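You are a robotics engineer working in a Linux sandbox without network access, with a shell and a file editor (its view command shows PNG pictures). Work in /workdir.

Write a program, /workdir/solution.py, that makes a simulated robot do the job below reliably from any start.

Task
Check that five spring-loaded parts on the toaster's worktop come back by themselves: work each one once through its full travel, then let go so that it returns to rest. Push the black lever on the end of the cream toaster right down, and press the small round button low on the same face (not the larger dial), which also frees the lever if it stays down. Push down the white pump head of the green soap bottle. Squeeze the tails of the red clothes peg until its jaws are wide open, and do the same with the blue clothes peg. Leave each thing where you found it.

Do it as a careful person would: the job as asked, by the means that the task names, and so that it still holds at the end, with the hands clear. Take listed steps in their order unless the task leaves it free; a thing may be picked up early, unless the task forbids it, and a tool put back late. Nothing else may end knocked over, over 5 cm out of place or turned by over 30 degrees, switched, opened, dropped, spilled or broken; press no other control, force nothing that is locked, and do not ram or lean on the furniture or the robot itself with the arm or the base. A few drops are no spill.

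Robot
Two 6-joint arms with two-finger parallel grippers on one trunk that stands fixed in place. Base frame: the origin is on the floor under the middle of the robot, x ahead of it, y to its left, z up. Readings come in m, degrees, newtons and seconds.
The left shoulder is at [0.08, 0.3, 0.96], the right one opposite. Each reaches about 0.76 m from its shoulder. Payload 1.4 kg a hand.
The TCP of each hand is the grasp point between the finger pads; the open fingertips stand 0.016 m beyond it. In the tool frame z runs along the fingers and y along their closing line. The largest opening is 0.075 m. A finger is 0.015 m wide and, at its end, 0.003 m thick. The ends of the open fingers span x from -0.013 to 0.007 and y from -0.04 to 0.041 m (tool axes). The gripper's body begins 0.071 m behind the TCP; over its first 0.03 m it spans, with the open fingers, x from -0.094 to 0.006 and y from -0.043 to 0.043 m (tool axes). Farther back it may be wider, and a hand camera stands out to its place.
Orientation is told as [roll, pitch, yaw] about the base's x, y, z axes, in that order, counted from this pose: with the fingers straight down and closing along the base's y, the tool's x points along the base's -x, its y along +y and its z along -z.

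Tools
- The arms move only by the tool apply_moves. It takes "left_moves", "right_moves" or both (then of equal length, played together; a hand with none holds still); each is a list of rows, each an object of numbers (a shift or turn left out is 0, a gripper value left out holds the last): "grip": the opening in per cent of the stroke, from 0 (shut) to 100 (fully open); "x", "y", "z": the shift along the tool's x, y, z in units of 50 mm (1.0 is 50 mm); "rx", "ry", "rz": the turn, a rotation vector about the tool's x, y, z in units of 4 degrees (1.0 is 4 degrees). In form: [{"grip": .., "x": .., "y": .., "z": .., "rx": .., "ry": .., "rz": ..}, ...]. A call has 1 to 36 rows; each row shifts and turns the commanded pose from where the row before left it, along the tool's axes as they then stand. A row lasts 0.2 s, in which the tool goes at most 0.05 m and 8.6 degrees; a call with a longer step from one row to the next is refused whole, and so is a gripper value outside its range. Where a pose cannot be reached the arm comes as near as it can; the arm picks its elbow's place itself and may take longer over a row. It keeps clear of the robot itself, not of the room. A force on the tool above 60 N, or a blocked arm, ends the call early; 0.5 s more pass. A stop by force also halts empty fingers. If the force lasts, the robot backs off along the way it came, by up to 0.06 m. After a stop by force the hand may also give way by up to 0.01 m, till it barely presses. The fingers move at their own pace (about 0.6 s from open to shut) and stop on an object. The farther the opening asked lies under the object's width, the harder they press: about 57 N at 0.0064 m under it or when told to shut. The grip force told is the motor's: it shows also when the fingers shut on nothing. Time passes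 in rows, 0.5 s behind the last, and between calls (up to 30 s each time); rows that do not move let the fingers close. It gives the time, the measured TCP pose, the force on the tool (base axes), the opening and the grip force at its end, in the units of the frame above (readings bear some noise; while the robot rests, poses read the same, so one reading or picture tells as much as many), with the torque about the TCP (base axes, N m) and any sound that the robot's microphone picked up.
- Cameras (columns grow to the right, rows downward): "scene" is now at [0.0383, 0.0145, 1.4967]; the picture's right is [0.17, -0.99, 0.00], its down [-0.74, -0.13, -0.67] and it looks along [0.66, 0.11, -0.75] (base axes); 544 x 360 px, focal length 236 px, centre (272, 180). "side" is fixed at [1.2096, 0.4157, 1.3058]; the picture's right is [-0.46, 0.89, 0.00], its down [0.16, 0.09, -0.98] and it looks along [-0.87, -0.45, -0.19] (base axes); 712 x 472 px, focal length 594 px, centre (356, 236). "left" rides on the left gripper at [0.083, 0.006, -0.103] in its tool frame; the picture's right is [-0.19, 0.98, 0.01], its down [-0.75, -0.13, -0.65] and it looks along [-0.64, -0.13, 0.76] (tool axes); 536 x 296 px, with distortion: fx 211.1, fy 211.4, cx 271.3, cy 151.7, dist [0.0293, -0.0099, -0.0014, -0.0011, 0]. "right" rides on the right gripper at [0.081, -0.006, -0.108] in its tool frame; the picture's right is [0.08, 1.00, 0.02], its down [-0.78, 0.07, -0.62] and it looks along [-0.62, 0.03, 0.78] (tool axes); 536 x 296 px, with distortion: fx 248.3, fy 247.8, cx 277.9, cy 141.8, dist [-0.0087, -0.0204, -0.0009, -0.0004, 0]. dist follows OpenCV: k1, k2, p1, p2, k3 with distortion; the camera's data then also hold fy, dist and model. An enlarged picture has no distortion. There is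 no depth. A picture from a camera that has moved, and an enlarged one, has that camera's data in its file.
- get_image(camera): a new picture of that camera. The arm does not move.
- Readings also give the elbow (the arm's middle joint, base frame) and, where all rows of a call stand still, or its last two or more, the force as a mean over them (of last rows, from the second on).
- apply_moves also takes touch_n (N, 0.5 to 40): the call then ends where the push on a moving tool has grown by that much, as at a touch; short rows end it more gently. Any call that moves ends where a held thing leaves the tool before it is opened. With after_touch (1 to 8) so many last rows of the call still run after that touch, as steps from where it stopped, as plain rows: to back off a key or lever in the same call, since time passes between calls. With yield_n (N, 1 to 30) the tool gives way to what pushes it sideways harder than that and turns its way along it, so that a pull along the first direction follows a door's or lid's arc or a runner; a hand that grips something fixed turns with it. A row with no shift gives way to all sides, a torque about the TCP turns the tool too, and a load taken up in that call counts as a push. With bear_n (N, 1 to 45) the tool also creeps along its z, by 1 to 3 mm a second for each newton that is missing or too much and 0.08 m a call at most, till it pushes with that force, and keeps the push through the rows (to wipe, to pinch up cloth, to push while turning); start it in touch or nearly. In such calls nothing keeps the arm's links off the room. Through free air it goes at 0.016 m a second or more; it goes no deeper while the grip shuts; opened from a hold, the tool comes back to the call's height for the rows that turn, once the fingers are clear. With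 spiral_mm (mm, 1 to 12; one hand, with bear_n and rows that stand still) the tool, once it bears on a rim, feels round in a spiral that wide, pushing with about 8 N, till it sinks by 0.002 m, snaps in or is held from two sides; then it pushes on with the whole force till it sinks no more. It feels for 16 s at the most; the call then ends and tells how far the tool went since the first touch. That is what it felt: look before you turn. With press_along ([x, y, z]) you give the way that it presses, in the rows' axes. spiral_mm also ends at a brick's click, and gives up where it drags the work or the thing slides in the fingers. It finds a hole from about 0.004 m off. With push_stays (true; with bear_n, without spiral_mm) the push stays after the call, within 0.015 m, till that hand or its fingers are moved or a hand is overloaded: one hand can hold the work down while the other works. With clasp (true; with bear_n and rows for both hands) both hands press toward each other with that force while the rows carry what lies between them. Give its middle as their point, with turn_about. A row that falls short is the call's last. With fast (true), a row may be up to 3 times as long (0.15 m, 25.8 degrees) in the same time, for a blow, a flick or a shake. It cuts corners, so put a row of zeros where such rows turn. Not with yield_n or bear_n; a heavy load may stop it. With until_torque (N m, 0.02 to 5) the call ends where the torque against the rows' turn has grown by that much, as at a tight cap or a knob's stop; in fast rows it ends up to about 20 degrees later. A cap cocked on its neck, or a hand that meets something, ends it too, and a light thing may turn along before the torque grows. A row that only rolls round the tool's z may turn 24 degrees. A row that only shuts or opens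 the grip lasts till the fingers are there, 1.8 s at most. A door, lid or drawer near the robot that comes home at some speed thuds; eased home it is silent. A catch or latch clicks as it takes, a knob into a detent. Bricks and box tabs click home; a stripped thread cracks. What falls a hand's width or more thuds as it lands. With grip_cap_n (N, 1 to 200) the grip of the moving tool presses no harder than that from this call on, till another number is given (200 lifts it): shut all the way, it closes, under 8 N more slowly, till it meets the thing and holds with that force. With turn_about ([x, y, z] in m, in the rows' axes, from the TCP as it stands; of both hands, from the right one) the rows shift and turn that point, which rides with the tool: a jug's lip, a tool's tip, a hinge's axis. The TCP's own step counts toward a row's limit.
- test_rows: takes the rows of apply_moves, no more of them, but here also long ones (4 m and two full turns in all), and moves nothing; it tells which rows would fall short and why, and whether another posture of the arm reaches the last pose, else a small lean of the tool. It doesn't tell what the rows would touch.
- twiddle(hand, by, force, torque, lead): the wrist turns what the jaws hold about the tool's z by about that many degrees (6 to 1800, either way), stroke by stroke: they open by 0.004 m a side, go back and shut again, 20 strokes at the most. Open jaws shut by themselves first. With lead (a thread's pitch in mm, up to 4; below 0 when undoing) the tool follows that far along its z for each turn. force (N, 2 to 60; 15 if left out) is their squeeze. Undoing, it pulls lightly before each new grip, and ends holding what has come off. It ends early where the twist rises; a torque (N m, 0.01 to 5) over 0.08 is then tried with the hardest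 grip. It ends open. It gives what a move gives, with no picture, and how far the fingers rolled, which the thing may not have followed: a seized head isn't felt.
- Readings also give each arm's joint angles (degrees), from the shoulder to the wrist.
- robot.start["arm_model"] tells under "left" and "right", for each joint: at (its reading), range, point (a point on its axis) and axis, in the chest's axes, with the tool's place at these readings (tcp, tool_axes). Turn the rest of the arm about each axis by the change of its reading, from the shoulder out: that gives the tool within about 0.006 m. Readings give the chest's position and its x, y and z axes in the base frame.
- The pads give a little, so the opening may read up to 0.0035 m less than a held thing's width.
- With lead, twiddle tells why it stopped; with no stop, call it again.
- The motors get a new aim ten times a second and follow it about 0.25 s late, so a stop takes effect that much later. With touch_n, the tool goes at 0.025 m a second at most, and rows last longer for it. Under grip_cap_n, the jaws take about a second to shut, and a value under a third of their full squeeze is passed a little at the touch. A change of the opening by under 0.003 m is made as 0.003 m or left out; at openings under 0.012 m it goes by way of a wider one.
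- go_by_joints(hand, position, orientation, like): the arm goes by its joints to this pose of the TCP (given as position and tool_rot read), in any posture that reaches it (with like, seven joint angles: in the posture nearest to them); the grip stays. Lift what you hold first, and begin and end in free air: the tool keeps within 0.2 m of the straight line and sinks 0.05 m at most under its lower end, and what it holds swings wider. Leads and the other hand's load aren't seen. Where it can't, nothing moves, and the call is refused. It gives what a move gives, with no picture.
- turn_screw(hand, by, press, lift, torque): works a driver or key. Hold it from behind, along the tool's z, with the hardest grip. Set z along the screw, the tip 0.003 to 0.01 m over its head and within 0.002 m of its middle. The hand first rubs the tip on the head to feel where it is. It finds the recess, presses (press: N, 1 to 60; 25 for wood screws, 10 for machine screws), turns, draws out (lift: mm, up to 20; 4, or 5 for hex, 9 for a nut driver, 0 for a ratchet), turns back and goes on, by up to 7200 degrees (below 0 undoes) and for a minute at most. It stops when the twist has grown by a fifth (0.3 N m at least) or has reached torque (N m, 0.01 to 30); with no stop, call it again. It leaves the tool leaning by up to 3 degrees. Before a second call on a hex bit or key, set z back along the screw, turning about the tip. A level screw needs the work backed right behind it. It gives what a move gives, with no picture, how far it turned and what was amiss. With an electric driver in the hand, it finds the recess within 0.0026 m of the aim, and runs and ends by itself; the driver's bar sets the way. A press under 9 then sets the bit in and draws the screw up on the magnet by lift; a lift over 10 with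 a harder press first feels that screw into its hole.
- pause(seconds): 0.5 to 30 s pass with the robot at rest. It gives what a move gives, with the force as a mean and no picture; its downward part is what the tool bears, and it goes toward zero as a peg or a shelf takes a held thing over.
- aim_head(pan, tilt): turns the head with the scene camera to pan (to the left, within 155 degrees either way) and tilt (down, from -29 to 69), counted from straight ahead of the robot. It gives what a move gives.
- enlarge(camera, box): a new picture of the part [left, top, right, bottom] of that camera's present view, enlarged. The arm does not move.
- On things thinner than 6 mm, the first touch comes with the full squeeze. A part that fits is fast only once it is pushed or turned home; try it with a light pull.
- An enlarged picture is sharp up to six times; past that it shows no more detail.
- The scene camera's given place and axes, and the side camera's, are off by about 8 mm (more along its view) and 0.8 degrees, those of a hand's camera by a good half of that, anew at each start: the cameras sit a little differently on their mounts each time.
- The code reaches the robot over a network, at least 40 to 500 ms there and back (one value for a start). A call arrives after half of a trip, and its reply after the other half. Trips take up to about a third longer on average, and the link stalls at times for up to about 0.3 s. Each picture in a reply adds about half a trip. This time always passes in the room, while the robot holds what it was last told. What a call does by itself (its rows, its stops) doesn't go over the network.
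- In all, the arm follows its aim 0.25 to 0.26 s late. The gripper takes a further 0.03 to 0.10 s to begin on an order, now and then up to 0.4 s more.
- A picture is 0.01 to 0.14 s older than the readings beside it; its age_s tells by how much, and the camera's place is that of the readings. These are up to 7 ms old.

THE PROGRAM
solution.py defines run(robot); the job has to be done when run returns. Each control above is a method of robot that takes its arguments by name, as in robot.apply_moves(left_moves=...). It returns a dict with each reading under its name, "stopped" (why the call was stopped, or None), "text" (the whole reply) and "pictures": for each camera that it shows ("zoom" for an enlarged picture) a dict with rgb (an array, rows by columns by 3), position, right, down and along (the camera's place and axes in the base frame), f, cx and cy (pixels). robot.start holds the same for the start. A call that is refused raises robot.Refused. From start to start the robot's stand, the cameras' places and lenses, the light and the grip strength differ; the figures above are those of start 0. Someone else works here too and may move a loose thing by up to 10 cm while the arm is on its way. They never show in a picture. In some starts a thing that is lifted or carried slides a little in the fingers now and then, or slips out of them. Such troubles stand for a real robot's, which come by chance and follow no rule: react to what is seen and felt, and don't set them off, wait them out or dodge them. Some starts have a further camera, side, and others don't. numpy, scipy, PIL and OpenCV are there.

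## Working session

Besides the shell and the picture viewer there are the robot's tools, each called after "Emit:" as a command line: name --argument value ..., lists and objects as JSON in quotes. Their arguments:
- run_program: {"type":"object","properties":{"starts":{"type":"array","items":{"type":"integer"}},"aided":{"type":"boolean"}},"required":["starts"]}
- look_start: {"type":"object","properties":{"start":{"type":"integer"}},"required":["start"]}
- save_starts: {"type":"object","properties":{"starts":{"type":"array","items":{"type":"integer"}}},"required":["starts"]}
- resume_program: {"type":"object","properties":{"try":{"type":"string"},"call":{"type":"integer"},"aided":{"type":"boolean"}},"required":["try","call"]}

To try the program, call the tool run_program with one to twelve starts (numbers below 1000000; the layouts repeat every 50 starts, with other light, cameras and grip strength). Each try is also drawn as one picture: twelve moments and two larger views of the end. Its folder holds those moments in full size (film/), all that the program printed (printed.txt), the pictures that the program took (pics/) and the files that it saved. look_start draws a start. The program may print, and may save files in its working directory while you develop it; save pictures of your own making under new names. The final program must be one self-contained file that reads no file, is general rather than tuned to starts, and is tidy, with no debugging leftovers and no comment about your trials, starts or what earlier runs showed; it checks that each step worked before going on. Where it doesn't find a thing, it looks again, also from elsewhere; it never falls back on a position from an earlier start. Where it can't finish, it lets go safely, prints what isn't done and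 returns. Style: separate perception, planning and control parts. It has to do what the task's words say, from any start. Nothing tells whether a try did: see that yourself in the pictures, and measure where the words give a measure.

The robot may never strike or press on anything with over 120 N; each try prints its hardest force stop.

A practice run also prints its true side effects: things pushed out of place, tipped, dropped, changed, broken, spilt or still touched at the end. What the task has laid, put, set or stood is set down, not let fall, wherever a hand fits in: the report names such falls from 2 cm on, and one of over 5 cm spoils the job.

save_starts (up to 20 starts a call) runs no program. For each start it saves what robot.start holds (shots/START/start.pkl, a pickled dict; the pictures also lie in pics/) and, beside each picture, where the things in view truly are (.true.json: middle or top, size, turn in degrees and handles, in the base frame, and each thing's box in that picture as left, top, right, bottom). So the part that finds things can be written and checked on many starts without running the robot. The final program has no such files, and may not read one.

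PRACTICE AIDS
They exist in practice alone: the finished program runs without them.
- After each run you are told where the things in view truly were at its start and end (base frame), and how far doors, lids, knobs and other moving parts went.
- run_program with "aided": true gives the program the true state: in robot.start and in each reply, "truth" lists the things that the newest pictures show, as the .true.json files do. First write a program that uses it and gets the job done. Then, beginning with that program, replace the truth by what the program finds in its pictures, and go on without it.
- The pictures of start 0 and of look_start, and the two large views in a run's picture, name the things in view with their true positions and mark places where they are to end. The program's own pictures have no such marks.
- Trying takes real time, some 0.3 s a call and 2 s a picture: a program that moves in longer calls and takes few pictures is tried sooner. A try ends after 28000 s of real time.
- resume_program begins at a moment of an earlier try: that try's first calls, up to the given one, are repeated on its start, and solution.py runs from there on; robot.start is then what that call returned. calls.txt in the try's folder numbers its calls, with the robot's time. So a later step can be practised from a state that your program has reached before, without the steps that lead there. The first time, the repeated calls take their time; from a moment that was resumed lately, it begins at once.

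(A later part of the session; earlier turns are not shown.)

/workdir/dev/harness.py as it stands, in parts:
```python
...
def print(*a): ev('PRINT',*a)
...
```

Emit:
run_program --starts '[20,21,22,23,24,25,26,27,28,29]'

```text
start 20: the program ran to its end; ended at 257 s after 184 calls; force stops 0; side effects: none; picture: runs/059_start20/film.png
truly, at the start (base frame, m): toaster lever middle [0.586, -0.285, 1.044], slid to -0.0 (shut 0.0, open 0.076); washing-up liquid pump head middle [0.551, 0.029, 1.082], slid to -0.0 (shut 0.0, open 0.016); seventh clothes peg jaw middle [0.5, -0.056, 0.923], turned to -0.0 degrees (shut 0.0, open 16.0); ninth clothes peg jaw middle [0.426, -0.082, 0.923], turned to -0.0 degrees (shut 0.0, open 16.0); toaster browning dial middle [0.495, -0.217, 0.956], turned to 100.0 degrees (shut 0.0, open 250.0); washing-up liquid pump middle [0.566, 0.038, 0.986], turned -62.0 degrees; clothes peg middle [0.429, -0.073, 0.923], turned 81.0 degrees; toaster middle [0.606, -0.309, 1.013], turned -142.0 degrees; clothes peg middle [0.503, -0.047, 0.923], turned 76.0 degrees
truly, at the end (base frame, m): toaster lever middle [0.586, -0.285, 1.044], slid to -0.0 (shut 0.0, open 0.076); toaster cancel button middle [0.544, -0.183, 0.956], slid to -0.0 (shut 0.0, open 0.002); washing-up liquid pump head middle [0.551, 0.029, 1.082], slid to -0.0 (shut 0.0, open 0.016); seventh clothes peg jaw middle [0.499, -0.058, 0.923], turned to -0.0 degrees (shut 0.0, open 16.0); ninth clothes peg jaw middle [0.423, -0.083, 0.923], turned to -0.0 degrees (shut 0.0, open 16.0); toaster browning dial middle [0.495, -0.217, 0.956], turned to 100.0 degrees (shut 0.0, open 250.0); toaster middle [0.606, -0.309, 1.013], turned -142.0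 degrees; clothes peg middle [0.425, -0.075, 0.923], turned 83.0 degrees; hood isolator switch middle [0.606, -0.536, 1.214], turned to 0.0 degrees (shut 0.0, open 50.0); fridge isolator switch middle [0.638, -0.511, 1.214], turned to 0.0 degrees (shut 0.0, open 50.0); clothes peg middle [0.502, -0.049, 0.923], turned 77.0 degrees; washing-up liquid pump middle [0.566, 0.038, 0.986], turned -62.0 degrees
truly, parts that move: toaster lever slides from 0 (shut) to 76 (open) mm: -0 at the start, -0 to 76 on the way, -0 at the end; washing-up liquid pump head slides from 0 (shut) to 16 (open) mm: -0 at the start, -0 to 16 on the way, -0 at the end; seventh clothes peg jaw turns from 0 (shut) to 16 (open) degrees: -0 at the start, -0 to 16 on the way, -0 at the end; ninth clothes peg jaw turns from 0 (shut) to 16 (open) degrees: -0 at the start, -0 to 16 on the way, -0 at the end; toaster browning dial turns from 0 (shut) to 250 (open) degrees: 100 at the start, 100 to 100 on the way, 100 at the end; toaster cancel button slides from 0 (shut) to 2 (open) mm: -0 at the start, -0 to 2 on the way, -0 at the end; hood isolator switch turns from 0 (shut) to 50 (open) degrees: 0 at the start, 0 to 0 on the way, 0 at the end; fridge isolator switch turns from 0 (shut) to 50 (open) degrees: 0 at the start, 0 to 0 on the way, 0 at the end
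All five parts came back.

start 21: the program ran to its end; ended at 254 s after 187 calls; force stops 0; side effects: none; picture: runs/059_start21/film.png
truly, at the start (base frame, m): toaster lever middle [0.654, -0.197, 1.027], slid to -0.0 (shut 0.0, open 0.076); toaster cancel button middle [0.608, -0.097, 0.939], slid to -0.0 (shut 0.0, open 0.002); washing-up liquid pump head middle [0.644, 0.136, 1.065], slid to -0.0 (shut 0.0, open 0.016); seventh clothes peg jaw middle [0.514, 0.057, 0.906], turned to -0.0 degrees (shut 0.0, open 16.0); ninth clothes peg jaw middle [0.496, -0.011, 0.906], turned to -0.0 degrees (shut 0.0, open 16.0); toaster browning dial middle [0.56, -0.133, 0.939], turned to 100.0 degrees (shut 0.0, open 250.0); clothes peg middle [0.519, 0.065, 0.906], turned 65.0 degrees; toaster middle [0.674, -0.22, 0.996], turned -139.0 degrees; clothes peg middle [0.5, -0.003, 0.906], turned 66.0 degrees; washing-up liquid pump middle [0.662, 0.133, 0.969], turned -100.0 degrees; baking cupboard right door middle [0.444, 0.081, 0.5], turned to 0.0 degrees (shut 0.0, open 100.0)
truly, at the end (base frame, m): toaster lever middle [0.654, -0.197, 1.027], slid to -0.0 (shut 0.0, open 0.076); toaster cancel button middle [0.608, -0.097, 0.939], slid to -0.0 (shut 0.0, open 0.002); washing-up liquid pump head middle [0.644, 0.136, 1.065], slid to -0.0 (shut 0.0, open 0.016); seventh clothes peg jaw middle [0.514, 0.057, 0.906], turned to -0.0 degrees (shut 0.0, open 16.0); ninth clothes peg jaw middle [0.498, -0.006, 0.906], turned to -0.0 degrees (shut 0.0, open 16.0); toaster browning dial middle [0.56, -0.133, 0.939], turned to 100.0 degrees (shut 0.0, open 250.0); toaster middle [0.674, -0.22, 0.996], turned -139.0 degrees; clothes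 peg middle [0.519, 0.065, 0.906], turned 66.0 degrees; hood isolator switch middle [0.684, -0.447, 1.197], turned to 0.0 degrees (shut 0.0, open 50.0); washing-up liquid pump middle [0.662, 0.133, 0.969], turned -100.0 degrees; clothes peg middle [0.503, 0.002, 0.906], turned 67.0 degrees
truly, parts that move: toaster lever slides from 0 (shut) to 76 (open) mm: -0 at the start, -0 to 76 on the way, -0 at the end; toaster cancel button slides from 0 (shut) to 2 (open) mm: -0 at the start, -0 to 2 on the way, -0 at the end; washing-up liquid pump head slides from 0 (shut) to 16 (open) mm: -0 at the start, -0 to 16 on the way, -0 at the end; seventh clothes peg jaw turns from 0 (shut) to 16 (open) degrees: -0 at the start, -0 to 16 on the way, -0 at the end; ninth clothes peg jaw turns from 0 (shut) to 16 (open) degrees: -0 at the start, -0 to 16 on the way, -0 at the end; toaster browning dial turns from 0 (shut) to 250 (open) degrees: 100 at the start, 100 to 100 on the way, 100 at the end; baking cupboard right door turns from 0 (shut) to 100 (open) degrees: 0 at the start, 0 to 0 on the way, 0 at the end; hood isolator switch turns from 0 (shut) to 50 (open) degrees: 0 at the start, 0 to 0 on the way, 0 at the end
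All five parts came back.

start 22: the program ran to its end; ended at 332 s after 175 calls; force stops 0; side effects: none; picture: runs/059_start22/film.png
truly, at the start (base frame, m): toaster lever middle [0.644, -0.209, 1.029], slid to -0.0 (shut 0.0, open 0.076); toaster cancel button middle [0.596, -0.11, 0.94], slid to -0.0 (shut 0.0, open 0.002); washing-up liquid pump head middle [0.561, 0.129, 1.066], slid to -0.0 (shut 0.0, open 0.016); seventh clothes peg jaw middle [0.498, 0.105, 0.907], turned to -0.0 degrees (shut 0.0, open 16.0); ninth clothes peg jaw middle [0.488, -0.01, 0.907], turned to -0.0 degrees (shut 0.0, open 16.0); clothes peg middle [0.507, 0.104, 0.907], turned 1.0 degrees; washing-up liquid pump middle [0.577, 0.136, 0.97], turned -66.0 degrees; toaster browning dial middle [0.549, -0.147, 0.94], turned to 100.0 degrees (shut 0.0, open 250.0); clothes peg middle [0.493, -0.003, 0.907], turned 65.0 degrees; toaster middle [0.665, -0.232, 0.997], turned -138.0 degrees; saucepan middle [0.775, 0.287, 0.951], turned -169.0 degrees
truly, at the end (base frame, m): toaster lever middle [0.644, -0.209, 1.029], slid to -0.0 (shut 0.0, open 0.076); toaster cancel button middle [0.596, -0.11, 0.94], slid to -0.0 (shut 0.0, open 0.002); washing-up liquid pump head middle [0.561, 0.129, 1.066], slid to -0.0 (shut 0.0, open 0.016); seventh clothes peg jaw middle [0.49, 0.11, 0.907], turned to -0.0 degrees (shut 0.0, open 16.0); ninth clothes peg jaw middle [0.489, -0.008, 0.907], turned to -0.0 degrees (shut 0.0, open 16.0); toaster browning dial middle [0.549, -0.147, 0.94], turned to 100.0 degrees (shut 0.0, open 250.0); clothes peg middle [0.499, 0.11, 0.907], turned 1.0 degrees; washing-up liquid pump middle [0.577, 0.136, 0.97], turned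 -66.0 degrees; toaster middle [0.665, -0.232, 0.997], turned -138.0 degrees; hood isolator switch middle [0.678, -0.458, 1.198], turned to 0.0 degrees (shut 0.0, open 50.0); fridge isolator switch middle [0.708, -0.432, 1.198], turned to 0.0 degrees (shut 0.0, open 50.0); clothes peg middle [0.494, -0.001, 0.907], turned 66.0 degrees; oven isolator switch middle [0.738, -0.405, 1.198], turned to 0.0 degrees (shut 0.0, open 50.0); dishwasher isolator switch middle [0.768, -0.379, 1.198], turned to 0.0 degrees (shut 0.0, open 50.0)
truly, parts that move: toaster lever slides from 0 (shut) to 76 (open) mm: -0 at the start, -0 to 76 on the way, -0 at the end; toaster cancel button slides from 0 (shut) to 2 (open) mm: -0 at the start, -0 to 2 on the way, -0 at the end; washing-up liquid pump head slides from 0 (shut) to 16 (open) mm: -0 at the start, -0 to 16 on the way, -0 at the end; seventh clothes peg jaw turns from 0 (shut) to 16 (open) degrees: -0 at the start, -0 to 16 on the way, -0 at the end; ninth clothes peg jaw turns from 0 (shut) to 16 (open) degrees: -0 at the start, -0 to 16 on the way, -0 at the end; toaster browning dial turns from 0 (shut) to 250 (open) degrees: 100 at the start, 100 to 100 on the way, 100 at the end; hood isolator switch turns from 0 (shut) to 50 (open) degrees: 0 at the start, 0 to 0 on the way, 0 at the end; fridge isolator switch turns from 0 (shut) to 50 (open) degrees: 0 at the start, 0 to 0 on the way, 0 at the end
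All five parts came back.

start 23: the program ran to its end; ended at 310 s after 214 calls; force stops 0; side effects: none; picture: runs/059_start23/film.png
truly, at the start (base frame, m): toaster lever middle [0.689, -0.201, 1.029], slid to -0.0 (shut 0.0, open 0.076); toaster cancel button middle [0.628, -0.11, 0.941], slid to -0.0 (shut 0.0, open 0.002); washing-up liquid pump head middle [0.549, 0.087, 1.067], slid to -0.0 (shut 0.0, open 0.016); seventh clothes peg jaw middle [0.546, 0.014, 0.907], turned to -0.0 degrees (shut 0.0, open 16.0); ninth clothes peg jaw middle [0.396, -0.052, 0.907], turned to -0.0 degrees (shut 0.0, open 16.0); clothes peg middle [0.404, -0.055, 0.907], turned -9.0 degrees; toaster browning dial middle [0.586, -0.154, 0.941], turned to 100.0 degrees (shut 0.0, open 250.0); washing-up liquid pump middle [0.562, 0.099, 0.97], turned -45.0 degrees; clothes peg middle [0.546, 0.023, 0.907], turned 99.0 degrees; toaster middle [0.713, -0.222, 0.998], turned -130.0 degrees
truly, at the end (base frame, m): toaster lever middle [0.689, -0.201, 1.029], slid to -0.0 (shut 0.0, open 0.076); toaster cancel button middle [0.628, -0.11, 0.941], slid to -0.0 (shut 0.0, open 0.002); washing-up liquid pump head middle [0.549, 0.087, 1.067], slid to -0.0 (shut 0.0, open 0.016); seventh clothes peg jaw middle [0.551, 0.015, 0.907], turned to -0.0 degrees (shut 0.0, open 16.0); ninth clothes peg jaw middle [0.398, -0.054, 0.907], turned to -0.0 degrees (shut 0.0, open 16.0); toaster browning dial middle [0.586, -0.154, 0.941], turned to 100.0 degrees (shut 0.0, open 250.0); clothes peg middle [0.406, -0.056, 0.907], turned -11.0 degrees; washing-up liquid pump middle [0.562, 0.099, 0.97], turned -45.0 degrees; toaster middle [0.713, -0.222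, 0.998], turned -130.0 degrees; clothes peg middle [0.55, 0.023, 0.907], turned 100.0 degrees; hood isolator switch middle [0.758, -0.444, 1.199], turned to 0.0 degrees (shut 0.0, open 50.0)
truly, parts that move: toaster lever slides from 0 (shut) to 76 (open) mm: -0 at the start, -0 to 76 on the way, -0 at the end; toaster cancel button slides from 0 (shut) to 2 (open) mm: -0 at the start, -0 to 2 on the way, -0 at the end; washing-up liquid pump head slides from 0 (shut) to 16 (open) mm: -0 at the start, -0 to 16 on the way, -0 at the end; seventh clothes peg jaw turns from 0 (shut) to 16 (open) degrees: -0 at the start, -0 to 16 on the way, -0 at the end; ninth clothes peg jaw turns from 0 (shut) to 16 (open) degrees: -0 at the start, -0 to 16 on the way, -0 at the end; toaster browning dial turns from 0 (shut) to 250 (open) degrees: 100 at the start, 100 to 100 on the way, 100 at the end; hood isolator switch turns from 0 (shut) to 50 (open) degrees: 0 at the start, 0 to 0 on the way, 0 at the end; oven isolator switch turns from 0 (shut) to 50 (open) degrees: 0 at the start, 0 to 0 on the way, 0 at the end
red peg: the fingers shut to 9.3 mm, not on the tails' ends
All five parts came back.

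start 24: the program ran to its end; ended at 286 s after 182 calls; force stops 0; side effects: none; picture: runs/059_start24/film.png
truly, at the start (base frame, m): toaster lever middle [0.663, -0.303, 1.033], slid to -0.0 (shut 0.0, open 0.076); washing-up liquid pump head middle [0.63, -0.02, 1.071], slid to -0.0 (shut 0.0, open 0.016); seventh clothes peg jaw middle [0.553, -0.062, 0.912], turned to -0.0 degrees (shut 0.0, open 16.0); ninth clothes peg jaw middle [0.433, -0.108, 0.912], turned to -0.0 degrees (shut 0.0, open 16.0); clothes peg middle [0.441, -0.112, 0.912], turned -16.0 degrees; toaster browning dial middle [0.569, -0.239, 0.945], turned to 100.0 degrees (shut 0.0, open 250.0); clothes peg middle [0.562, -0.065, 0.912], turned -12.0 degrees; toaster middle [0.683, -0.327, 1.002], turned -140.0 degrees; washing-up liquid pump middle [0.643, -0.009, 0.974], turned -49.0 degrees
truly, at the end (base frame, m): toaster lever middle [0.663, -0.303, 1.033], slid to -0.0 (shut 0.0, open 0.076); toaster cancel button middle [0.617, -0.203, 0.945], slid to -0.0 (shut 0.0, open 0.002); washing-up liquid pump head middle [0.63, -0.02, 1.071], slid to -0.0 (shut 0.0, open 0.016); seventh clothes peg jaw middle [0.549, -0.059, 0.912], turned to -0.0 degrees (shut 0.0, open 16.0); ninth clothes peg jaw middle [0.434, -0.109, 0.912], turned to -0.0 degrees (shut 0.0, open 16.0); toaster browning dial middle [0.569, -0.239, 0.945], turned to 100.0 degrees (shut 0.0, open 250.0); clothes peg middle [0.442, -0.113, 0.912], turned -15.0 degrees; toaster middle [0.683, -0.327, 1.002], turned -140.0 degrees; clothes peg middle [0.557, -0.062, 0.912], turned -13.0 degrees; hood isolator switch middle [0.691, -0.553, 1.203], turned to 0.0 degrees (shut 0.0, open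 50.0); fridge isolator switch middle [0.721, -0.528, 1.203], turned to 0.0 degrees (shut 0.0, open 50.0)
truly, parts that move: toaster lever slides from 0 (shut) to 76 (open) mm: -0 at the start, -0 to 76 on the way, -0 at the end; washing-up liquid pump head slides from 0 (shut) to 16 (open) mm: -0 at the start, -0 to 16 on the way, -0 at the end; seventh clothes peg jaw turns from 0 (shut) to 16 (open) degrees: -0 at the start, -0 to 16 on the way, -0 at the end; ninth clothes peg jaw turns from 0 (shut) to 16 (open) degrees: -0 at the start, -0 to 16 on the way, -0 at the end; toaster browning dial turns from 0 (shut) to 250 (open) degrees: 100 at the start, 100 to 100 on the way, 100 at the end; hood isolator switch turns from 0 (shut) to 50 (open) degrees: 0 at the start, 0 to 0 on the way, 0 at the end; fridge isolator switch turns from 0 (shut) to 50 (open) degrees: 0 at the start, 0 to 0 on the way, 0 at the end; toaster cancel button slides from 0 (shut) to 2 (open) mm: -0 at the start, -0 to 2 on the way, -0 at the end
All five parts came back.

start 25: the program ran to its end; ended at 245 s after 174 calls; force stops 0; side effects: none; picture: runs/059_start25/film.png
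truly, at the start (base frame, m): toaster lever middle [0.607, -0.232, 1.046], slid to -0.0 (shut 0.0, open 0.076); washing-up liquid pump head middle [0.514, 0.11, 1.083], slid to -0.0 (shut 0.0, open 0.016); seventh clothes peg jaw middle [0.527, 0.023, 0.925], turned to -0.0 degrees (shut 0.0, open 16.0); ninth clothes peg jaw middle [0.382, -0.127, 0.925], turned to -0.0 degrees (shut 0.0, open 16.0); washing-up liquid pump middle [0.53, 0.118, 0.987], turned -63.0 degrees; toaster browning dial middle [0.509, -0.174, 0.957], turned to 100.0 degrees (shut 0.0, open 250.0); clothes peg middle [0.392, -0.126, 0.925], turned 12.0 degrees; clothes peg middle [0.534, 0.029, 0.925], turned 44.0 degrees; toaster middle [0.628, -0.255, 1.014], turned -136.0 degrees; saucepan middle [0.723, 0.303, 0.968], turned 174.0 degrees; saucepan lid middle [0.805, 0.294, 1.035], turned 174.0 degrees
truly, at the end (base frame, m): toaster lever middle [0.607, -0.232, 1.046], slid to -0.0 (shut 0.0, open 0.076); toaster cancel button middle [0.555, -0.135, 0.957], slid to -0.0 (shut 0.0, open 0.002); washing-up liquid pump head middle [0.514, 0.11, 1.084], slid to -0.0 (shut 0.0, open 0.016); seventh clothes peg jaw middle [0.525, 0.022, 0.925], turned to -0.0 degrees (shut 0.0, open 16.0); ninth clothes peg jaw middle [0.385, -0.126, 0.925], turned to -0.0 degrees (shut 0.0, open 16.0); toaster browning dial middle [0.509, -0.174, 0.957], turned to 100.0 degrees (shut 0.0, open 250.0); clothes peg middle [0.394, -0.125, 0.925], turned 12.0 degrees; washing-up liquid pump middle [0.53, 0.118, 0.987], turned -62.0 degrees; toaster middle [0.628, -0.255, 1.014], turned -136.0 degrees; clothes peg middle [0.532, 0.028, 0.925], turned 45.0 degrees
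truly, parts that move: toaster lever slides from 0 (shut) to 76 (open) mm: -0 at the start, -0 to 76 on the way, -0 at the end; washing-up liquid pump head slides from 0 (shut) to 16 (open) mm: -0 at the start, -0 to 16 on the way, -0 at the end; seventh clothes peg jaw turns from 0 (shut) to 16 (open) degrees: -0 at the start, -0 to 16 on the way, -0 at the end; ninth clothes peg jaw turns from 0 (shut) to 16 (open) degrees: -0 at the start, -0 to 16 on the way, -0 at the end; toaster browning dial turns from 0 (shut) to 250 (open) degrees: 100 at the start, 100 to 100 on the way, 100 at the end; toaster cancel button slides from 0 (shut) to 2 (open) mm: -0 at the start, -0 to 2 on the way, -0 at the end; kettle switch turns from 0 (shut) to 14 (open) degrees: 0 at the start, 0 to 0 on the way, 0 at the end; kettle lid turns from 0 (shut) to 82 (open) degrees: -0 at the start, -0 to -0 on the way, -0 at the end
All five parts came back.

start 26: the program ran to its end; ended at 255 s after 168 calls; force stops 0; side effects: none; picture: runs/059_start26/film.png
truly, at the start (base frame, m): toaster lever middle [0.655, -0.111, 1.033], slid to -0.0 (shut 0.0, open 0.076); toaster cancel button middle [0.595, -0.018, 0.944], slid to -0.0 (shut 0.0, open 0.002); washing-up liquid pump head middle [0.586, 0.274, 1.07], slid to -0.0 (shut 0.0, open 0.016); seventh clothes peg jaw middle [0.565, 0.127, 0.911], turned to -0.0 degrees (shut 0.0, open 16.0); ninth clothes peg jaw middle [0.444, -0.001, 0.911], turned to -0.0 degrees (shut 0.0, open 16.0); washing-up liquid pump middle [0.596, 0.288, 0.974], turned -37.0 degrees; clothes peg middle [0.564, 0.136, 0.911], turned 102.0 degrees; toaster browning dial middle [0.553, -0.061, 0.944], turned to 100.0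 degrees (shut 0.0, open 250.0); clothes peg middle [0.45, 0.007, 0.911], turned 57.0 degrees; toaster middle [0.678, -0.131, 1.001], turned -131.0 degrees; saucepan middle [0.711, 0.411, 0.955], turned -179.0 degrees; baking cupboard right door middle [0.408, 0.135, 0.505], turned to 0.0 degrees (shut 0.0, open 100.0); saucepan lid middle [0.794, 0.413, 1.022], turned -179.0 degrees
truly, at the end (base frame, m): toaster lever middle [0.655, -0.111, 1.033], slid to -0.0 (shut 0.0, open 0.076); toaster cancel button middle [0.595, -0.018, 0.944], slid to -0.0 (shut 0.0, open 0.002); washing-up liquid pump head middle [0.586, 0.274, 1.07], slid to -0.0 (shut 0.0, open 0.016); seventh clothes peg jaw middle [0.565, 0.13, 0.911], turned to -0.0 degrees (shut 0.0, open 16.0); ninth clothes peg jaw middle [0.444, 0.0, 0.911], turned to -0.0 degrees (shut 0.0, open 16.0); washing-up liquid pump middle [0.597, 0.288, 0.974], turned -37.0 degrees; clothes peg middle [0.564, 0.139, 0.911], turned 103.0 degrees; toaster browning dial middle [0.553, -0.061, 0.944], turned to 100.0 degrees (shut 0.0, open 250.0); clothes peg middle [0.45, 0.007, 0.911], turned 58.0 degrees; toaster middle [0.678, -0.131, 1.001], turned -131.0 degrees; saucepan middle [0.711, 0.411, 0.955], turned -179.0 degrees
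truly, parts that move: toaster lever slides from 0 (shut) to 76 (open) mm: -0 at the start, -0 to 76 on the way, -0 at the end; toaster cancel button slides from 0 (shut) to 2 (open) mm: -0 at the start, -0 to 2 on the way, -0 at the end; washing-up liquid pump head slides from 0 (shut) to 16 (open) mm: -0 at the start, -0 to 16 on the way, -0 at the end; seventh clothes peg jaw turns from 0 (shut) to 16 (open) degrees: -0 at the start, -0 to 16 on the way, -0 at the end; ninth clothes peg jaw turns from 0 (shut) to 16 (open) degrees: -0 at the start, -0 to 16 on the way, -0 at the end; toaster browning dial turns from 0 (shut) to 250 (open) degrees: 100 at the start, 100 to 100 on the way, 100 at the end; baking cupboard right door turns from 0 (shut) to 100 (open) degrees: 0 at the start, 0 to 0 on the way, 0 at the end; kettle switch turns from 0 (shut) to 14 (open) degrees: 0 at the start, 0 to 0 on the way, 0 at the end
All five parts came back.

start 27: the program ran to its end; ended at 246 s after 160 calls; force stops 0; side effects: none; picture: runs/059_start27/film.png
truly, at the start (base frame, m): toaster lever middle [0.649, -0.265, 1.04], slid to -0.0 (shut 0.0, open 0.076); toaster cancel button middle [0.599, -0.168, 0.951], slid to -0.0 (shut 0.0, open 0.002); washing-up liquid pump head middle [0.543, 0.09, 1.077], slid to -0.0 (shut 0.0, open 0.016); seventh clothes peg jaw middle [0.573, -0.03, 0.918], turned to -0.0 degrees (shut 0.0, open 16.0); ninth clothes peg jaw middle [0.489, -0.082, 0.918], turned to -0.0 degrees (shut 0.0, open 16.0); washing-up liquid pump middle [0.56, 0.096, 0.981], turned -68.0 degrees; toaster browning dial middle [0.553, -0.206, 0.951], turned to 100.0 degrees (shut 0.0, open 250.0); clothes peg middle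 [0.493, -0.074, 0.918], turned 71.0 degrees; clothes peg middle [0.577, -0.021, 0.918], turned 72.0 degrees; toaster middle [0.67, -0.288, 1.008], turned -137.0 degrees; saucepan middle [0.8, 0.169, 0.962], turned -93.0 degrees; saucepan lid middle [0.805, 0.252, 1.029], turned -93.0 degrees
truly, at the end (base frame, m): toaster lever middle [0.649, -0.265, 1.04], slid to -0.0 (shut 0.0, open 0.076); toaster cancel button middle [0.599, -0.168, 0.951], slid to -0.0 (shut 0.0, open 0.002); washing-up liquid pump head middle [0.543, 0.09, 1.077], slid to -0.0 (shut 0.0, open 0.016); seventh clothes peg jaw middle [0.574, -0.023, 0.918], turned to -0.0 degrees (shut 0.0, open 16.0); ninth clothes peg jaw middle [0.491, -0.083, 0.918], turned to -0.0 degrees (shut 0.0, open 16.0); toaster browning dial middle [0.553, -0.206, 0.951], turned to 100.0 degrees (shut 0.0, open 250.0); toaster middle [0.67, -0.288, 1.008], turned -137.0 degrees; washing-up liquid pump middle [0.56, 0.097, 0.981], turned -69.0 degrees; clothes peg middle [0.495, -0.074, 0.919], turned 70.0 degrees; hood isolator switch middle [0.689, -0.514, 1.209], turned to 0.0 degrees (shut 0.0, open 50.0); fridge isolator switch middle [0.719, -0.487, 1.209], turned to 0.0 degrees (shut 0.0, open 50.0); clothes peg middle [0.577, -0.015, 0.919], turned 73.0 degrees; oven isolator switch middle [0.748, -0.459, 1.209], turned to 0.0 degrees (shut 0.0, open 50.0)
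truly, parts that move: toaster lever slides from 0 (shut) to 76 (open) mm: -0 at the start, -0 to 76 on the way, -0 at the end; toaster cancel button slides from 0 (shut) to 2 (open) mm: -0 at the start, -0 to 2 on the way, -0 at the end; washing-up liquid pump head slides from 0 (shut) to 16 (open) mm: -0 at the start, -0 to 16 on the way, -0 at the end; seventh clothes peg jaw turns from 0 (shut) to 16 (open) degrees: -0 at the start, -0 to 16 on the way, -0 at the end; ninth clothes peg jaw turns from 0 (shut) to 16 (open) degrees: -0 at the start, -0 to 16 on the way, -0 at the end; toaster browning dial turns from 0 (shut) to 250 (open) degrees: 100 at the start, 100 to 100 on the way, 100 at the end; hood isolator switch turns from 0 (shut) to 50 (open) degrees: 0 at the start, 0 to 0 on the way, 0 at the end; fridge isolator switch turns from 0 (shut) to 50 (open) degrees: 0 at the start, 0 to 0 on the way, 0 at the end
All five parts came back.

start 28: the program ran to its end; ended at 284 s after 174 calls; force stops 0; side effects: none; picture: runs/059_start28/film.png
truly, at the start (base frame, m): toaster lever middle [0.665, -0.188, 1.043], slid to -0.0 (shut 0.0, open 0.076); toaster cancel button middle [0.606, -0.096, 0.955], slid to -0.0 (shut 0.0, open 0.002); washing-up liquid pump head middle [0.613, 0.137, 1.081], slid to -0.0 (shut 0.0, open 0.016); seventh clothes peg jaw middle [0.487, 0.062, 0.921], turned to -0.0 degrees (shut 0.0, open 16.0); ninth clothes peg jaw middle [0.499, -0.032, 0.921], turned to -0.0 degrees (shut 0.0, open 16.0); clothes peg middle [0.495, 0.06, 0.921], turned -11.0 degrees; washing-up liquid pump middle [0.631, 0.136, 0.984], turned -93.0 degrees; toaster browning dial middle [0.563, -0.139, 0.955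], turned to 100.0 degrees (shut 0.0, open 250.0); clothes peg middle [0.505, -0.026, 0.921], turned 56.0 degrees; toaster middle [0.689, -0.209, 1.012], turned -131.0 degrees; saucepan middle [0.744, 0.332, 0.966], turned -167.0 degrees; baking cupboard right door middle [0.419, 0.057, 0.516], turned to 0.0 degrees (shut 0.0, open 100.0); saucepan lid middle [0.825, 0.351, 1.032], turned -167.0 degrees
truly, at the end (base frame, m): toaster lever middle [0.665, -0.188, 1.043], slid to -0.0 (shut 0.0, open 0.076); toaster cancel button middle [0.606, -0.096, 0.955], slid to -0.0 (shut 0.0, open 0.002); washing-up liquid pump head middle [0.614, 0.137, 1.081], slid to -0.0 (shut 0.0, open 0.016); seventh clothes peg jaw middle [0.481, 0.065, 0.921], turned to -0.0 degrees (shut 0.0, open 16.0); ninth clothes peg jaw middle [0.498, -0.032, 0.921], turned to -0.0 degrees (shut 0.0, open 16.0); toaster browning dial middle [0.563, -0.139, 0.955], turned to 100.0 degrees (shut 0.0, open 250.0); clothes peg middle [0.489, 0.062, 0.921], turned -11.0 degrees; washing-up liquid pump middle [0.632, 0.136, 0.984], turned -93.0 degrees; toaster middle [0.689, -0.209, 1.012], turned -131.0 degrees; clothes peg middle [0.503, -0.026, 0.921], turned 56.0 degrees
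truly, parts that move: toaster lever slides from 0 (shut) to 76 (open) mm: -0 at the start, -0 to 76 on the way, -0 at the end; toaster cancel button slides from 0 (shut) to 2 (open) mm: -0 at the start, -0 to 2 on the way, -0 at the end; washing-up liquid pump head slides from 0 (shut) to 16 (open) mm: -0 at the start, -0 to 16 on the way, -0 at the end; seventh clothes peg jaw turns from 0 (shut) to 16 (open) degrees: -0 at the start, -0 to 16 on the way, -0 at the end; ninth clothes peg jaw turns from 0 (shut) to 16 (open) degrees: -0 at the start, -0 to 16 on the way, -0 at the end; toaster browning dial turns from 0 (shut) to 250 (open) degrees: 100 at the start, 100 to 100 on the way, 100 at the end; baking cupboard right door turns from 0 (shut) to 100 (open) degrees: 0 at the start, 0 to 0 on the way, 0 at the end; kettle switch turns from 0 (shut) to 14 (open) degrees: 0 at the start, 0 to 0 on the way, 0 at the end
All five parts came back.

start 29: the program ran to its end; ended at 232 s after 166 calls; force stops 0; side effects: none; picture: runs/059_start29/film.png
truly, at the start (base frame, m): toaster lever middle [0.644, -0.187, 1.042], slid to -0.0 (shut 0.0, open 0.076); toaster cancel button middle [0.59, -0.091, 0.954], slid to -0.0 (shut 0.0, open 0.002); washing-up liquid pump head middle [0.54, 0.126, 1.08], slid to -0.0 (shut 0.0, open 0.016); seventh clothes peg jaw middle [0.489, 0.053, 0.921], turned to -0.0 degrees (shut 0.0, open 16.0); ninth clothes peg jaw middle [0.469, -0.026, 0.921], turned to -0.0 degrees (shut 0.0, open 16.0); washing-up liquid pump middle [0.546, 0.143, 0.983], turned -18.0 degrees; clothes peg middle [0.491, 0.062, 0.921], turned 85.0 degrees; toaster browning dial middle [0.545, -0.131, 0.954], turned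 to 100.0 degrees (shut 0.0, open 250.0); clothes peg middle [0.473, -0.018, 0.921], turned 71.0 degrees; toaster middle [0.666, -0.209, 1.011], turned -135.0 degrees; saucepan middle [0.768, 0.309, 0.964], turned 179.0 degrees; baking cupboard right door middle [0.414, 0.074, 0.515], turned to 0.0 degrees (shut 0.0, open 100.0)
truly, at the end (base frame, m): toaster lever middle [0.656, -0.198, 1.042], slid to -0.0 (shut 0.0, open 0.076); toaster cancel button middle [0.607, -0.099, 0.954], slid to -0.0 (shut 0.0, open 0.002); washing-up liquid pump head middle [0.54, 0.126, 1.08], slid to -0.0 (shut 0.0, open 0.016); seventh clothes peg jaw middle [0.487, 0.056, 0.921], turned to -0.0 degrees (shut 0.0, open 16.0); ninth clothes peg jaw middle [0.469, -0.027, 0.921], turned to -0.0 degrees (shut 0.0, open 16.0); washing-up liquid pump middle [0.546, 0.143, 0.983], turned -18.0 degrees; toaster browning dial middle [0.56, -0.137, 0.954], turned to 100.0 degrees (shut 0.0, open 250.0); clothes peg middle [0.489, 0.065, 0.921], turned 85.0 degrees; toaster middle [0.677, -0.221, 1.011], turned -138.0 degrees; clothes peg middle [0.472, -0.019, 0.921], turned 71.0 degrees
truly, parts that move: toaster lever slides from 0 (shut) to 76 (open) mm: -0 at the start, -0 to 76 on the way, -0 at the end; toaster cancel button slides from 0 (shut) to 2 (open) mm: -0 at the start, -0 to 2 on the way, -0 at the end; washing-up liquid pump head slides from 0 (shut) to 16 (open) mm: -0 at the start, -0 to 16 on the way, -0 at the end; seventh clothes peg jaw turns from 0 (shut) to 16 (open) degrees: -0 at the start, -0 to 16 on the way, -0 at the end; ninth clothes peg jaw turns from 0 (shut) to 16 (open) degrees: -0 at the start, -0 to 16 on the way, -0 at the end; toaster browning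 dial turns from 0 (shut) to 250 (open) degrees: 100 at the start, 100 to 100 on the way, 100 at the end; baking cupboard right door turns from 0 (shut) to 100 (open) degrees: 0 at the start, 0 to 0 on the way, 0 at the end; kettle switch turns from 0 (shut) to 14 (open) degrees: 0 at the start, 0 to 0 on the way, 0 at the end
All five parts came back.
```

View /workdir/runs/059_start23/film.png

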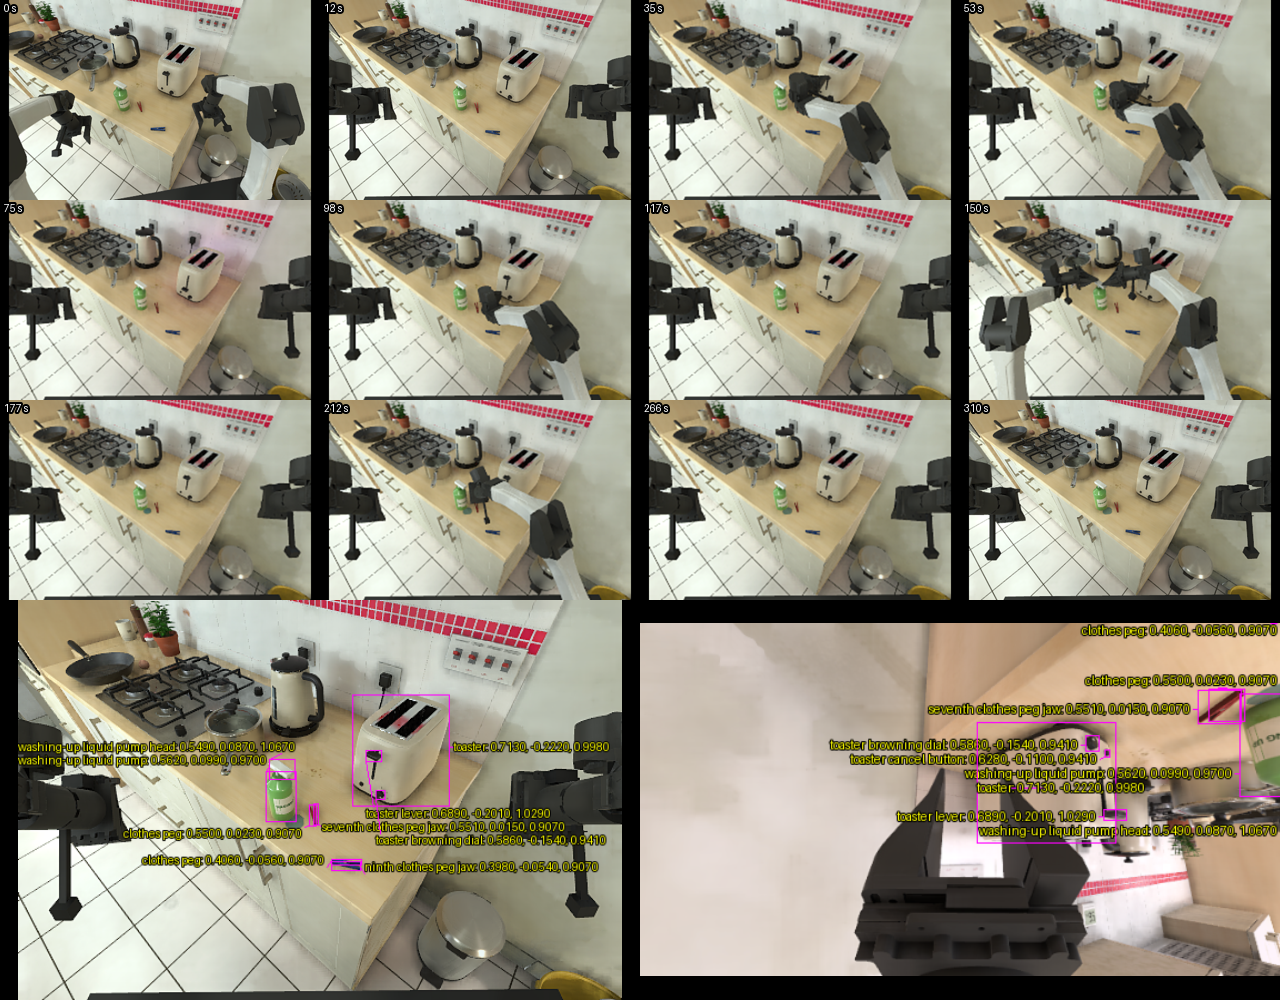

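```bash
cd /workdir && cp solution.py solution_final_v10.py && md5sum solution.py && ls runs/059_start23 && ls runs/059_start23/pics | wc -l && python3 dev/seq.py 059 2>&1 | awk '/start22|start23|start29/{p=1} /start24|start25|start26|start27|start28|start20|start21/{p=0} p'; cat dev/seq.py
```

```text
8479cc2250ad9932055c5e632e70cad8  solution.py
calls.txt
film
film.png
pics
printed.txt
solution.py
170
059_start22
     3.4
     1.6 E 4.0
     1.5 E a g EEEEE 3.5 6.0 E 3.3 E 2.4 E 2.2 1.6 1.6 1.7 1.9 1.5 E 2.4 1.6 1.9 1.9 1.6 E 2.2 2.2 E 2.1 E 2.2 E 3.9 1.8 2.1 5.8
     EEEEE 2.8 5.3 E 4.2 E 2.6 E 2.2 1.5 1.6 1.7 1.6 3.3 1.9 2.6 5.0
     EEEEEEEE 3.4 6.1 E 4.4 E 2.5 E 2.7 6.5 E 4.1 E 2.2 EE 1.9 E 2.1 1.8 3.5 E 2.9 E 4.0 1.5 2.4 6.0
     1.8 2.6 6.1
     EEEEEEEE 4.0 5.7 E 3.7 E 2.0 E 2.0 E 1.9 E 1.7 1.5 2.1 2.1 1.7 3.0 2.7 1.8 2.3 5.4
     EEEEEEEEEE 4.1 4.5 E 4.0 E 2.2 E 2.2 1.5 1.3 1.6 1.8 1.9 1.8 1.8 2.3 1.8 2.2 2.6 4.1
     EEEEE
059_start23
     3.2
     1.2 E 3.5
     1.2 E a g EEEEE 3.0 5.7 E 3.4 E 1.9 E 1.5 1.2 1.2 1.4 1.3 1.4 1.4 1.6 1.4 1.4 E 1.7 1.4 1.8 1.2 E 1.8 1.5 1.6 E 1.7 1.8 2.0 E 1.8 E 3.4 1.4 1.9 5.4
     EEEEE 2.3 5.3 E 4.0 E 1.7 E 1.5 1.2 1.1 1.2 1.2 3.0 1.4 2.2 4.9
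     EEEEEEEE 2.9 5.9 E 4.3 E 1.9 E 2.0 5.1 E 2.9 E 1.7 E 1.3 EE 1.5 E 1.5 1.2 3.0 E 2.2 E 3.4 1.9 1.8 4.6
     1.4 2.3 5.6
     EEEEEEEE 3.2 4.3 E 4.1 E 1.5 E 1.7 1.1 1.0 1.0 1.2 1.2 1.8 1.5 1.8 1.4 3.0 1.1 2.4 4.0
     EEEEE 3.1 4.0 E 4.1 E 1.5 E 1.5 1.0 1.2 1.1 1.0 1.2 1.8 1.4 1.4 4.3 1.3 1.4 2.6 3.7
     EEEEEEEEEE 3.3 5.2 E 2.9 E 1.6 E 1.4 E 1.4 1.0 1.2 1.1 1.0 1.2 1.2 1.0 1.5 1.4 1.5 1.4 1.8 1.5 4.8
     EEEEE
059_start29
     3.2
     1.2 E 3.5
     1.2 E a g EEEEE 3.3 5.7 E 4.2 E 1.9 E 1.5 1.2 1.1 1.2 1.4 1.3 1.6 1.2 E 1.9 1.4 0.9 1.4 1.2 1.7 E 1.5 E 1.8 E 3.3 1.3 2.4 5.3
     EEEEE 2.2 5.5 E 4.0 E 1.7 E 1.4 1.2 1.2 1.3 1.2 1.1 1.2 1.2 1.2 1.1 1.2 1.2 3.0 1.3 2.2 5.1
     EEEEEEEE 2.9 5.7 E 3.3 E 1.9 E 1.5 3.0 E 1.7 E 3.3 1.4 1.9 5.6
     EEEEEEEE 3.3 4.5 E 3.9 E 1.4 E 1.4 1.2 1.1 1.6 1.4 1.4 2.4 1.4 1.6 2.3 4.4
     EEEEEEEEEE 3.0 4.7 E 3.2 E 1.4 E 1.3 E 1.4 1.2 1.0 1.1 1.4 1.6 1.5 1.4 1.7 1.3 2.0 2.0 4.3
     EEEEE
import sys,glob,json,os
for pat in sys.argv[1:]:
  for d in sorted(glob.glob(f'runs/{pat}*')):
    t0=0;out=[]
    for l in open(d+'/calls.txt'):
        p=l.split(); t=float(p[1]); n=p[3]
        out.append(f'{t-t0:.1f}' if n=='apply_moves' else {'enlarge':'E','go_by_joints':'J'}.get(n,n[0])); t0=t
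    s=' '.join(out).replace('E E','EE').replace('E E','EE')
    print(d[5:]); 
    for part in s.split(' J '): print('    ',part)
```

```bash
cd /workdir && python3 - <<'E'
for s in (22,23,29):
    t0=0;out=[]
    for l in open(f'runs/059_start{s}/calls.txt'):
        p=l.split(); t=float(p[1]); n=p[3]
        out.append(f'{p[0]}:'+(f'{t-t0:.1f}' if n=='apply_moves' else {'enlarge':'E','go_by_joints':'J\n   '}.get(n,n[0]))); t0=t
    print(s,' '.join(out[30:150]))
E
cat > dev/probe_truth.py <<'E'
def run(robot):
    seen = list(robot.start.get("truth") or [])
    for camera in ("right", "left", "scene"):
        seen += list(robot.get_image(camera=camera).get("truth") or [])
    said = set()
    for thing in seen:
        text = str({k: v for k, v in thing.items() if k not in ("box", "size", "boxes")})
        if ("button" in text or "seventh" in text or "'toaster'" in text) and text not in said:
            said.add(text)
            print(text[:330])
E
cp dev/probe_truth.py solution.py
```

```text
22 31:1.6 32:1.9 33:1.9 34:1.6 35:E 36:2.2 37:2.2 38:E 39:2.1 40:E 41:2.2 42:E 43:3.9 44:1.8 45:2.1 46:5.8 47:J
    48:E 49:E 50:E 51:E 52:E 53:2.8 54:5.3 55:E 56:4.2 57:E 58:2.6 59:E 60:2.2 61:1.5 62:1.6 63:1.7 64:1.6 65:3.3 66:1.9 67:2.6 68:5.0 69:J
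    70:E 71:E 72:E 73:E 74:E 75:E 76:E 77:E 78:3.4 79:6.1 80:E 81:4.4 82:E 83:2.5 84:E 85:2.7 86:6.5 87:E 88:4.1 89:E 90:2.2 91:E 92:E 93:1.9 94:E 95:2.1 96:1.8 97:3.5 98:E 99:2.9 100:E 101:4.0 102:1.5 103:2.4 104:6.0 105:J
    106:1.8 107:2.6 108:6.1 109:J
    110:E 111:E 112:E 113:E 114:E 115:E 116:E 117:E 118:4.0 119:5.7 120:E 121:3.7 122:E 123:2.0 124:E 125:2.0 126:E 127:1.9 128:E 129:1.7 130:1.5 131:2.1 132:2.1 133:1.7 134:3.0 135:2.7 136:1.8 137:2.3 138:5.4 139:J
    140:E 141:E 142:E 143:E 144:E 145:E 146:E 147:E 148:E 149:E 150:4.1
23 31:1.4 32:1.4 33:E 34:1.7 35:1.4 36:1.8 37:1.2 38:E 39:1.8 40:1.5 41:1.6 42:E 43:1.7 44:1.8 45:2.0 46:E 47:1.8 48:E 49:3.4 50:1.4 51:1.9 52:5.4 53:J
    54:E 55:E 56:E 57:E 58:E 59:2.3 60:5.3 61:E 62:4.0 63:E 64:1.7 65:E 66:1.5 67:1.2 68:1.1 69:1.2 70:1.2 71:3.0 72:1.4 73:2.2 74:4.9 75:J
    76:E 77:E 78:E 79:E 80:E 81:E 82:E 83:E 84:2.9 85:5.9 86:E 87:4.3 88:E 89:1.9 90:E 91:2.0 92:5.1 93:E 94:2.9 95:E 96:1.7 97:E 98:1.3 99:E 100:E 101:1.5 102:E 103:1.5 104:1.2 105:3.0 106:E 107:2.2 108:E 109:3.4 110:1.9 111:1.8 112:4.6 113:J
    114:1.4 115:2.3 116:5.6 117:J
    118:E 119:E 120:E 121:E 122:E 123:E 124:E 125:E 126:3.2 127:4.3 128:E 129:4.1 130:E 131:1.5 132:E 133:1.7 134:1.1 135:1.0 136:1.0 137:1.2 138:1.2 139:1.8 140:1.5 141:1.8 142:1.4 143:3.0 144:1.1 145:2.4 146:4.0 147:J
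    148:E 149:E 150:E
29 31:E 32:1.9 33:1.4 34:0.9 35:1.4 36:1.2 37:1.7 38:E 39:1.5 40:E 41:1.8 42:E 43:3.3 44:1.3 45:2.4 46:5.3 47:J
    48:E 49:E 50:E 51:E 52:E 53:2.2 54:5.5 55:E 56:4.0 57:E 58:1.7 59:E 60:1.4 61:1.2 62:1.2 63:1.3 64:1.2 65:1.1 66:1.2 67:1.2 68:1.2 69:1.1 70:1.2 71:1.2 72:3.0 73:1.3 74:2.2 75:5.1 76:J
    77:E 78:E 79:E 80:E 81:E 82:E 83:E 84:E 85:2.9 86:5.7 87:E 88:3.3 89:E 90:1.9 91:E 92:1.5 93:3.0 94:E 95:1.7 96:E 97:3.3 98:1.4 99:1.9 100:5.6 101:J
    102:E 103:E 104:E 105:E 106:E 107:E 108:E 109:E 110:3.3 111:4.5 112:E 113:3.9 114:E 115:1.4 116:E 117:1.4 118:1.2 119:1.1 120:1.6 121:1.4 122:1.4 123:2.4 124:1.4 125:1.6 126:2.3 127:4.4 128:J
    129:E 130:E 131:E 132:E 133:E 134:E 135:E 136:E 137:E 138:E 139:3.0 140:4.7 141:E 142:3.2 143:E 144:1.4 145:E 146:1.3 147:E 148:1.4 149:1.2 150:1.0
```

Emit:
resume_program --try "059_start22" --call 64 --aided true

```text
start 22: the program ran to its end; ended at 118 s after 3 calls; force stops 0; side effects: toaster cancel is still touched; picture: runs/060_start22/film.png
truly, at the start (base frame, m): toaster lever middle [0.644, -0.209, 1.029], slid to -0.0 (shut 0.0, open 0.076); toaster cancel button middle [0.596, -0.11, 0.94], slid to -0.0 (shut 0.0, open 0.002); washing-up liquid pump head middle [0.561, 0.129, 1.066], slid to -0.0 (shut 0.0, open 0.016); seventh clothes peg jaw middle [0.498, 0.105, 0.907], turned to -0.0 degrees (shut 0.0, open 16.0); ninth clothes peg jaw middle [0.488, -0.01, 0.907], turned to -0.0 degrees (shut 0.0, open 16.0); clothes peg middle [0.507, 0.104, 0.907], turned 1.0 degrees; washing-up liquid pump middle [0.577, 0.136, 0.97], turned -66.0 degrees; toaster browning dial middle [0.549, -0.147, 0.94], turned to 100.0 degrees (shut 0.0, open 250.0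); clothes peg middle [0.493, -0.003, 0.907], turned 65.0 degrees; toaster middle [0.665, -0.232, 0.997], turned -138.0 degrees; saucepan middle [0.775, 0.287, 0.951], turned -169.0 degrees
truly, at the end (base frame, m): toaster lever middle [0.644, -0.209, 1.029], slid to -0.0 (shut 0.0, open 0.076); toaster cancel button middle [0.598, -0.111, 0.94], slid to 0.002 (shut 0.0, open 0.002); washing-up liquid pump head middle [0.561, 0.129, 1.066], slid to -0.0 (shut 0.0, open 0.016); seventh clothes peg jaw middle [0.498, 0.105, 0.907], turned to -0.0 degrees (shut 0.0, open 16.0); ninth clothes peg jaw middle [0.488, -0.01, 0.907], turned to -0.0 degrees (shut 0.0, open 16.0); toaster browning dial middle [0.549, -0.147, 0.94], turned to 100.0 degrees (shut 0.0, open 250.0); clothes peg middle [0.493, -0.003, 0.907], turned 65.0 degrees; toaster middle [0.665, -0.232, 0.997], turned -138.0 degrees; clothes peg middle [0.507, 0.104, 0.907], turned 1.0 degrees; washing-up liquid pump middle [0.577, 0.136, 0.97], turned -66.0 degrees; toaster cord middle [0.857, -0.265, 0.936]; kettle switch middle [0.877, 0.075, 0.94], turned to 0.0 degrees (shut 0.0, open 14.0); toaster plug middle [0.918, -0.261, 1.072], turned -138.0 degrees; kettle middle [0.959, 0.019, 1.016], turned -138.0 degrees; dishwasher isolator switch middle [0.768, -0.379, 1.198], turned to 0.0 degrees (shut 0.0, open 50.0); kettle base middle [0.983, 0.039, 0.914], turned -138.0 degrees
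truly, parts that move: toaster lever slides from 0 (shut) to 76 (open) mm: -0 at the start, -0 to 76 on the way, -0 at the end; toaster cancel button slides from 0 (shut) to 2 (open) mm: -0 at the start, -0 to 2 on the way, 2 at the end; washing-up liquid pump head slides from 0 (shut) to 16 (open) mm: -0 at the start, -0 to -0 on the way, -0 at the end; seventh clothes peg jaw turns from 0 (shut) to 16 (open) degrees: -0 at the start, -0 to -0 on the way, -0 at the end; ninth clothes peg jaw turns from 0 (shut) to 16 (open) degrees: -0 at the start, -0 to -0 on the way, -0 at the end; toaster browning dial turns from 0 (shut) to 250 (open) degrees: 100 at the start, 100 to 100 on the way, 100 at the end; hood isolator switch turns from 0 (shut) to 50 (open) degrees: 0 at the start, 0 to 0 on the way, 0 at the end; fridge isolator switch turns from 0 (shut) to 50 (open) degrees: 0 at the start, 0 to 0 on the way, 0 at the end
{'name': 'toaster cancel button', 'centre': [0.598, -0.111, 0.94], 'handles': [[0.596, -0.11, 0.94]], 'moves': 'slides', 'axis': [0.66, -0.75, 0.0], 'now': 0.002, 'shut_open': [0.0, 0.002]}
{'name': 'seventh clothes peg jaw', 'centre': [0.498, 0.105, 0.907], 'moves': 'turns', 'axis': [0.0, 0.0, 1.0], 'pivot': [0.502, 0.106, 0.902], 'now': -0.0, 'shut_open': [0.0, 16.0]}
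{'name': 'toaster', 'centre': [0.665, -0.232, 0.997], 'yaw': -138.0, 'tilt': 0, 'foot_top_z': [0.902, 1.092]}
```

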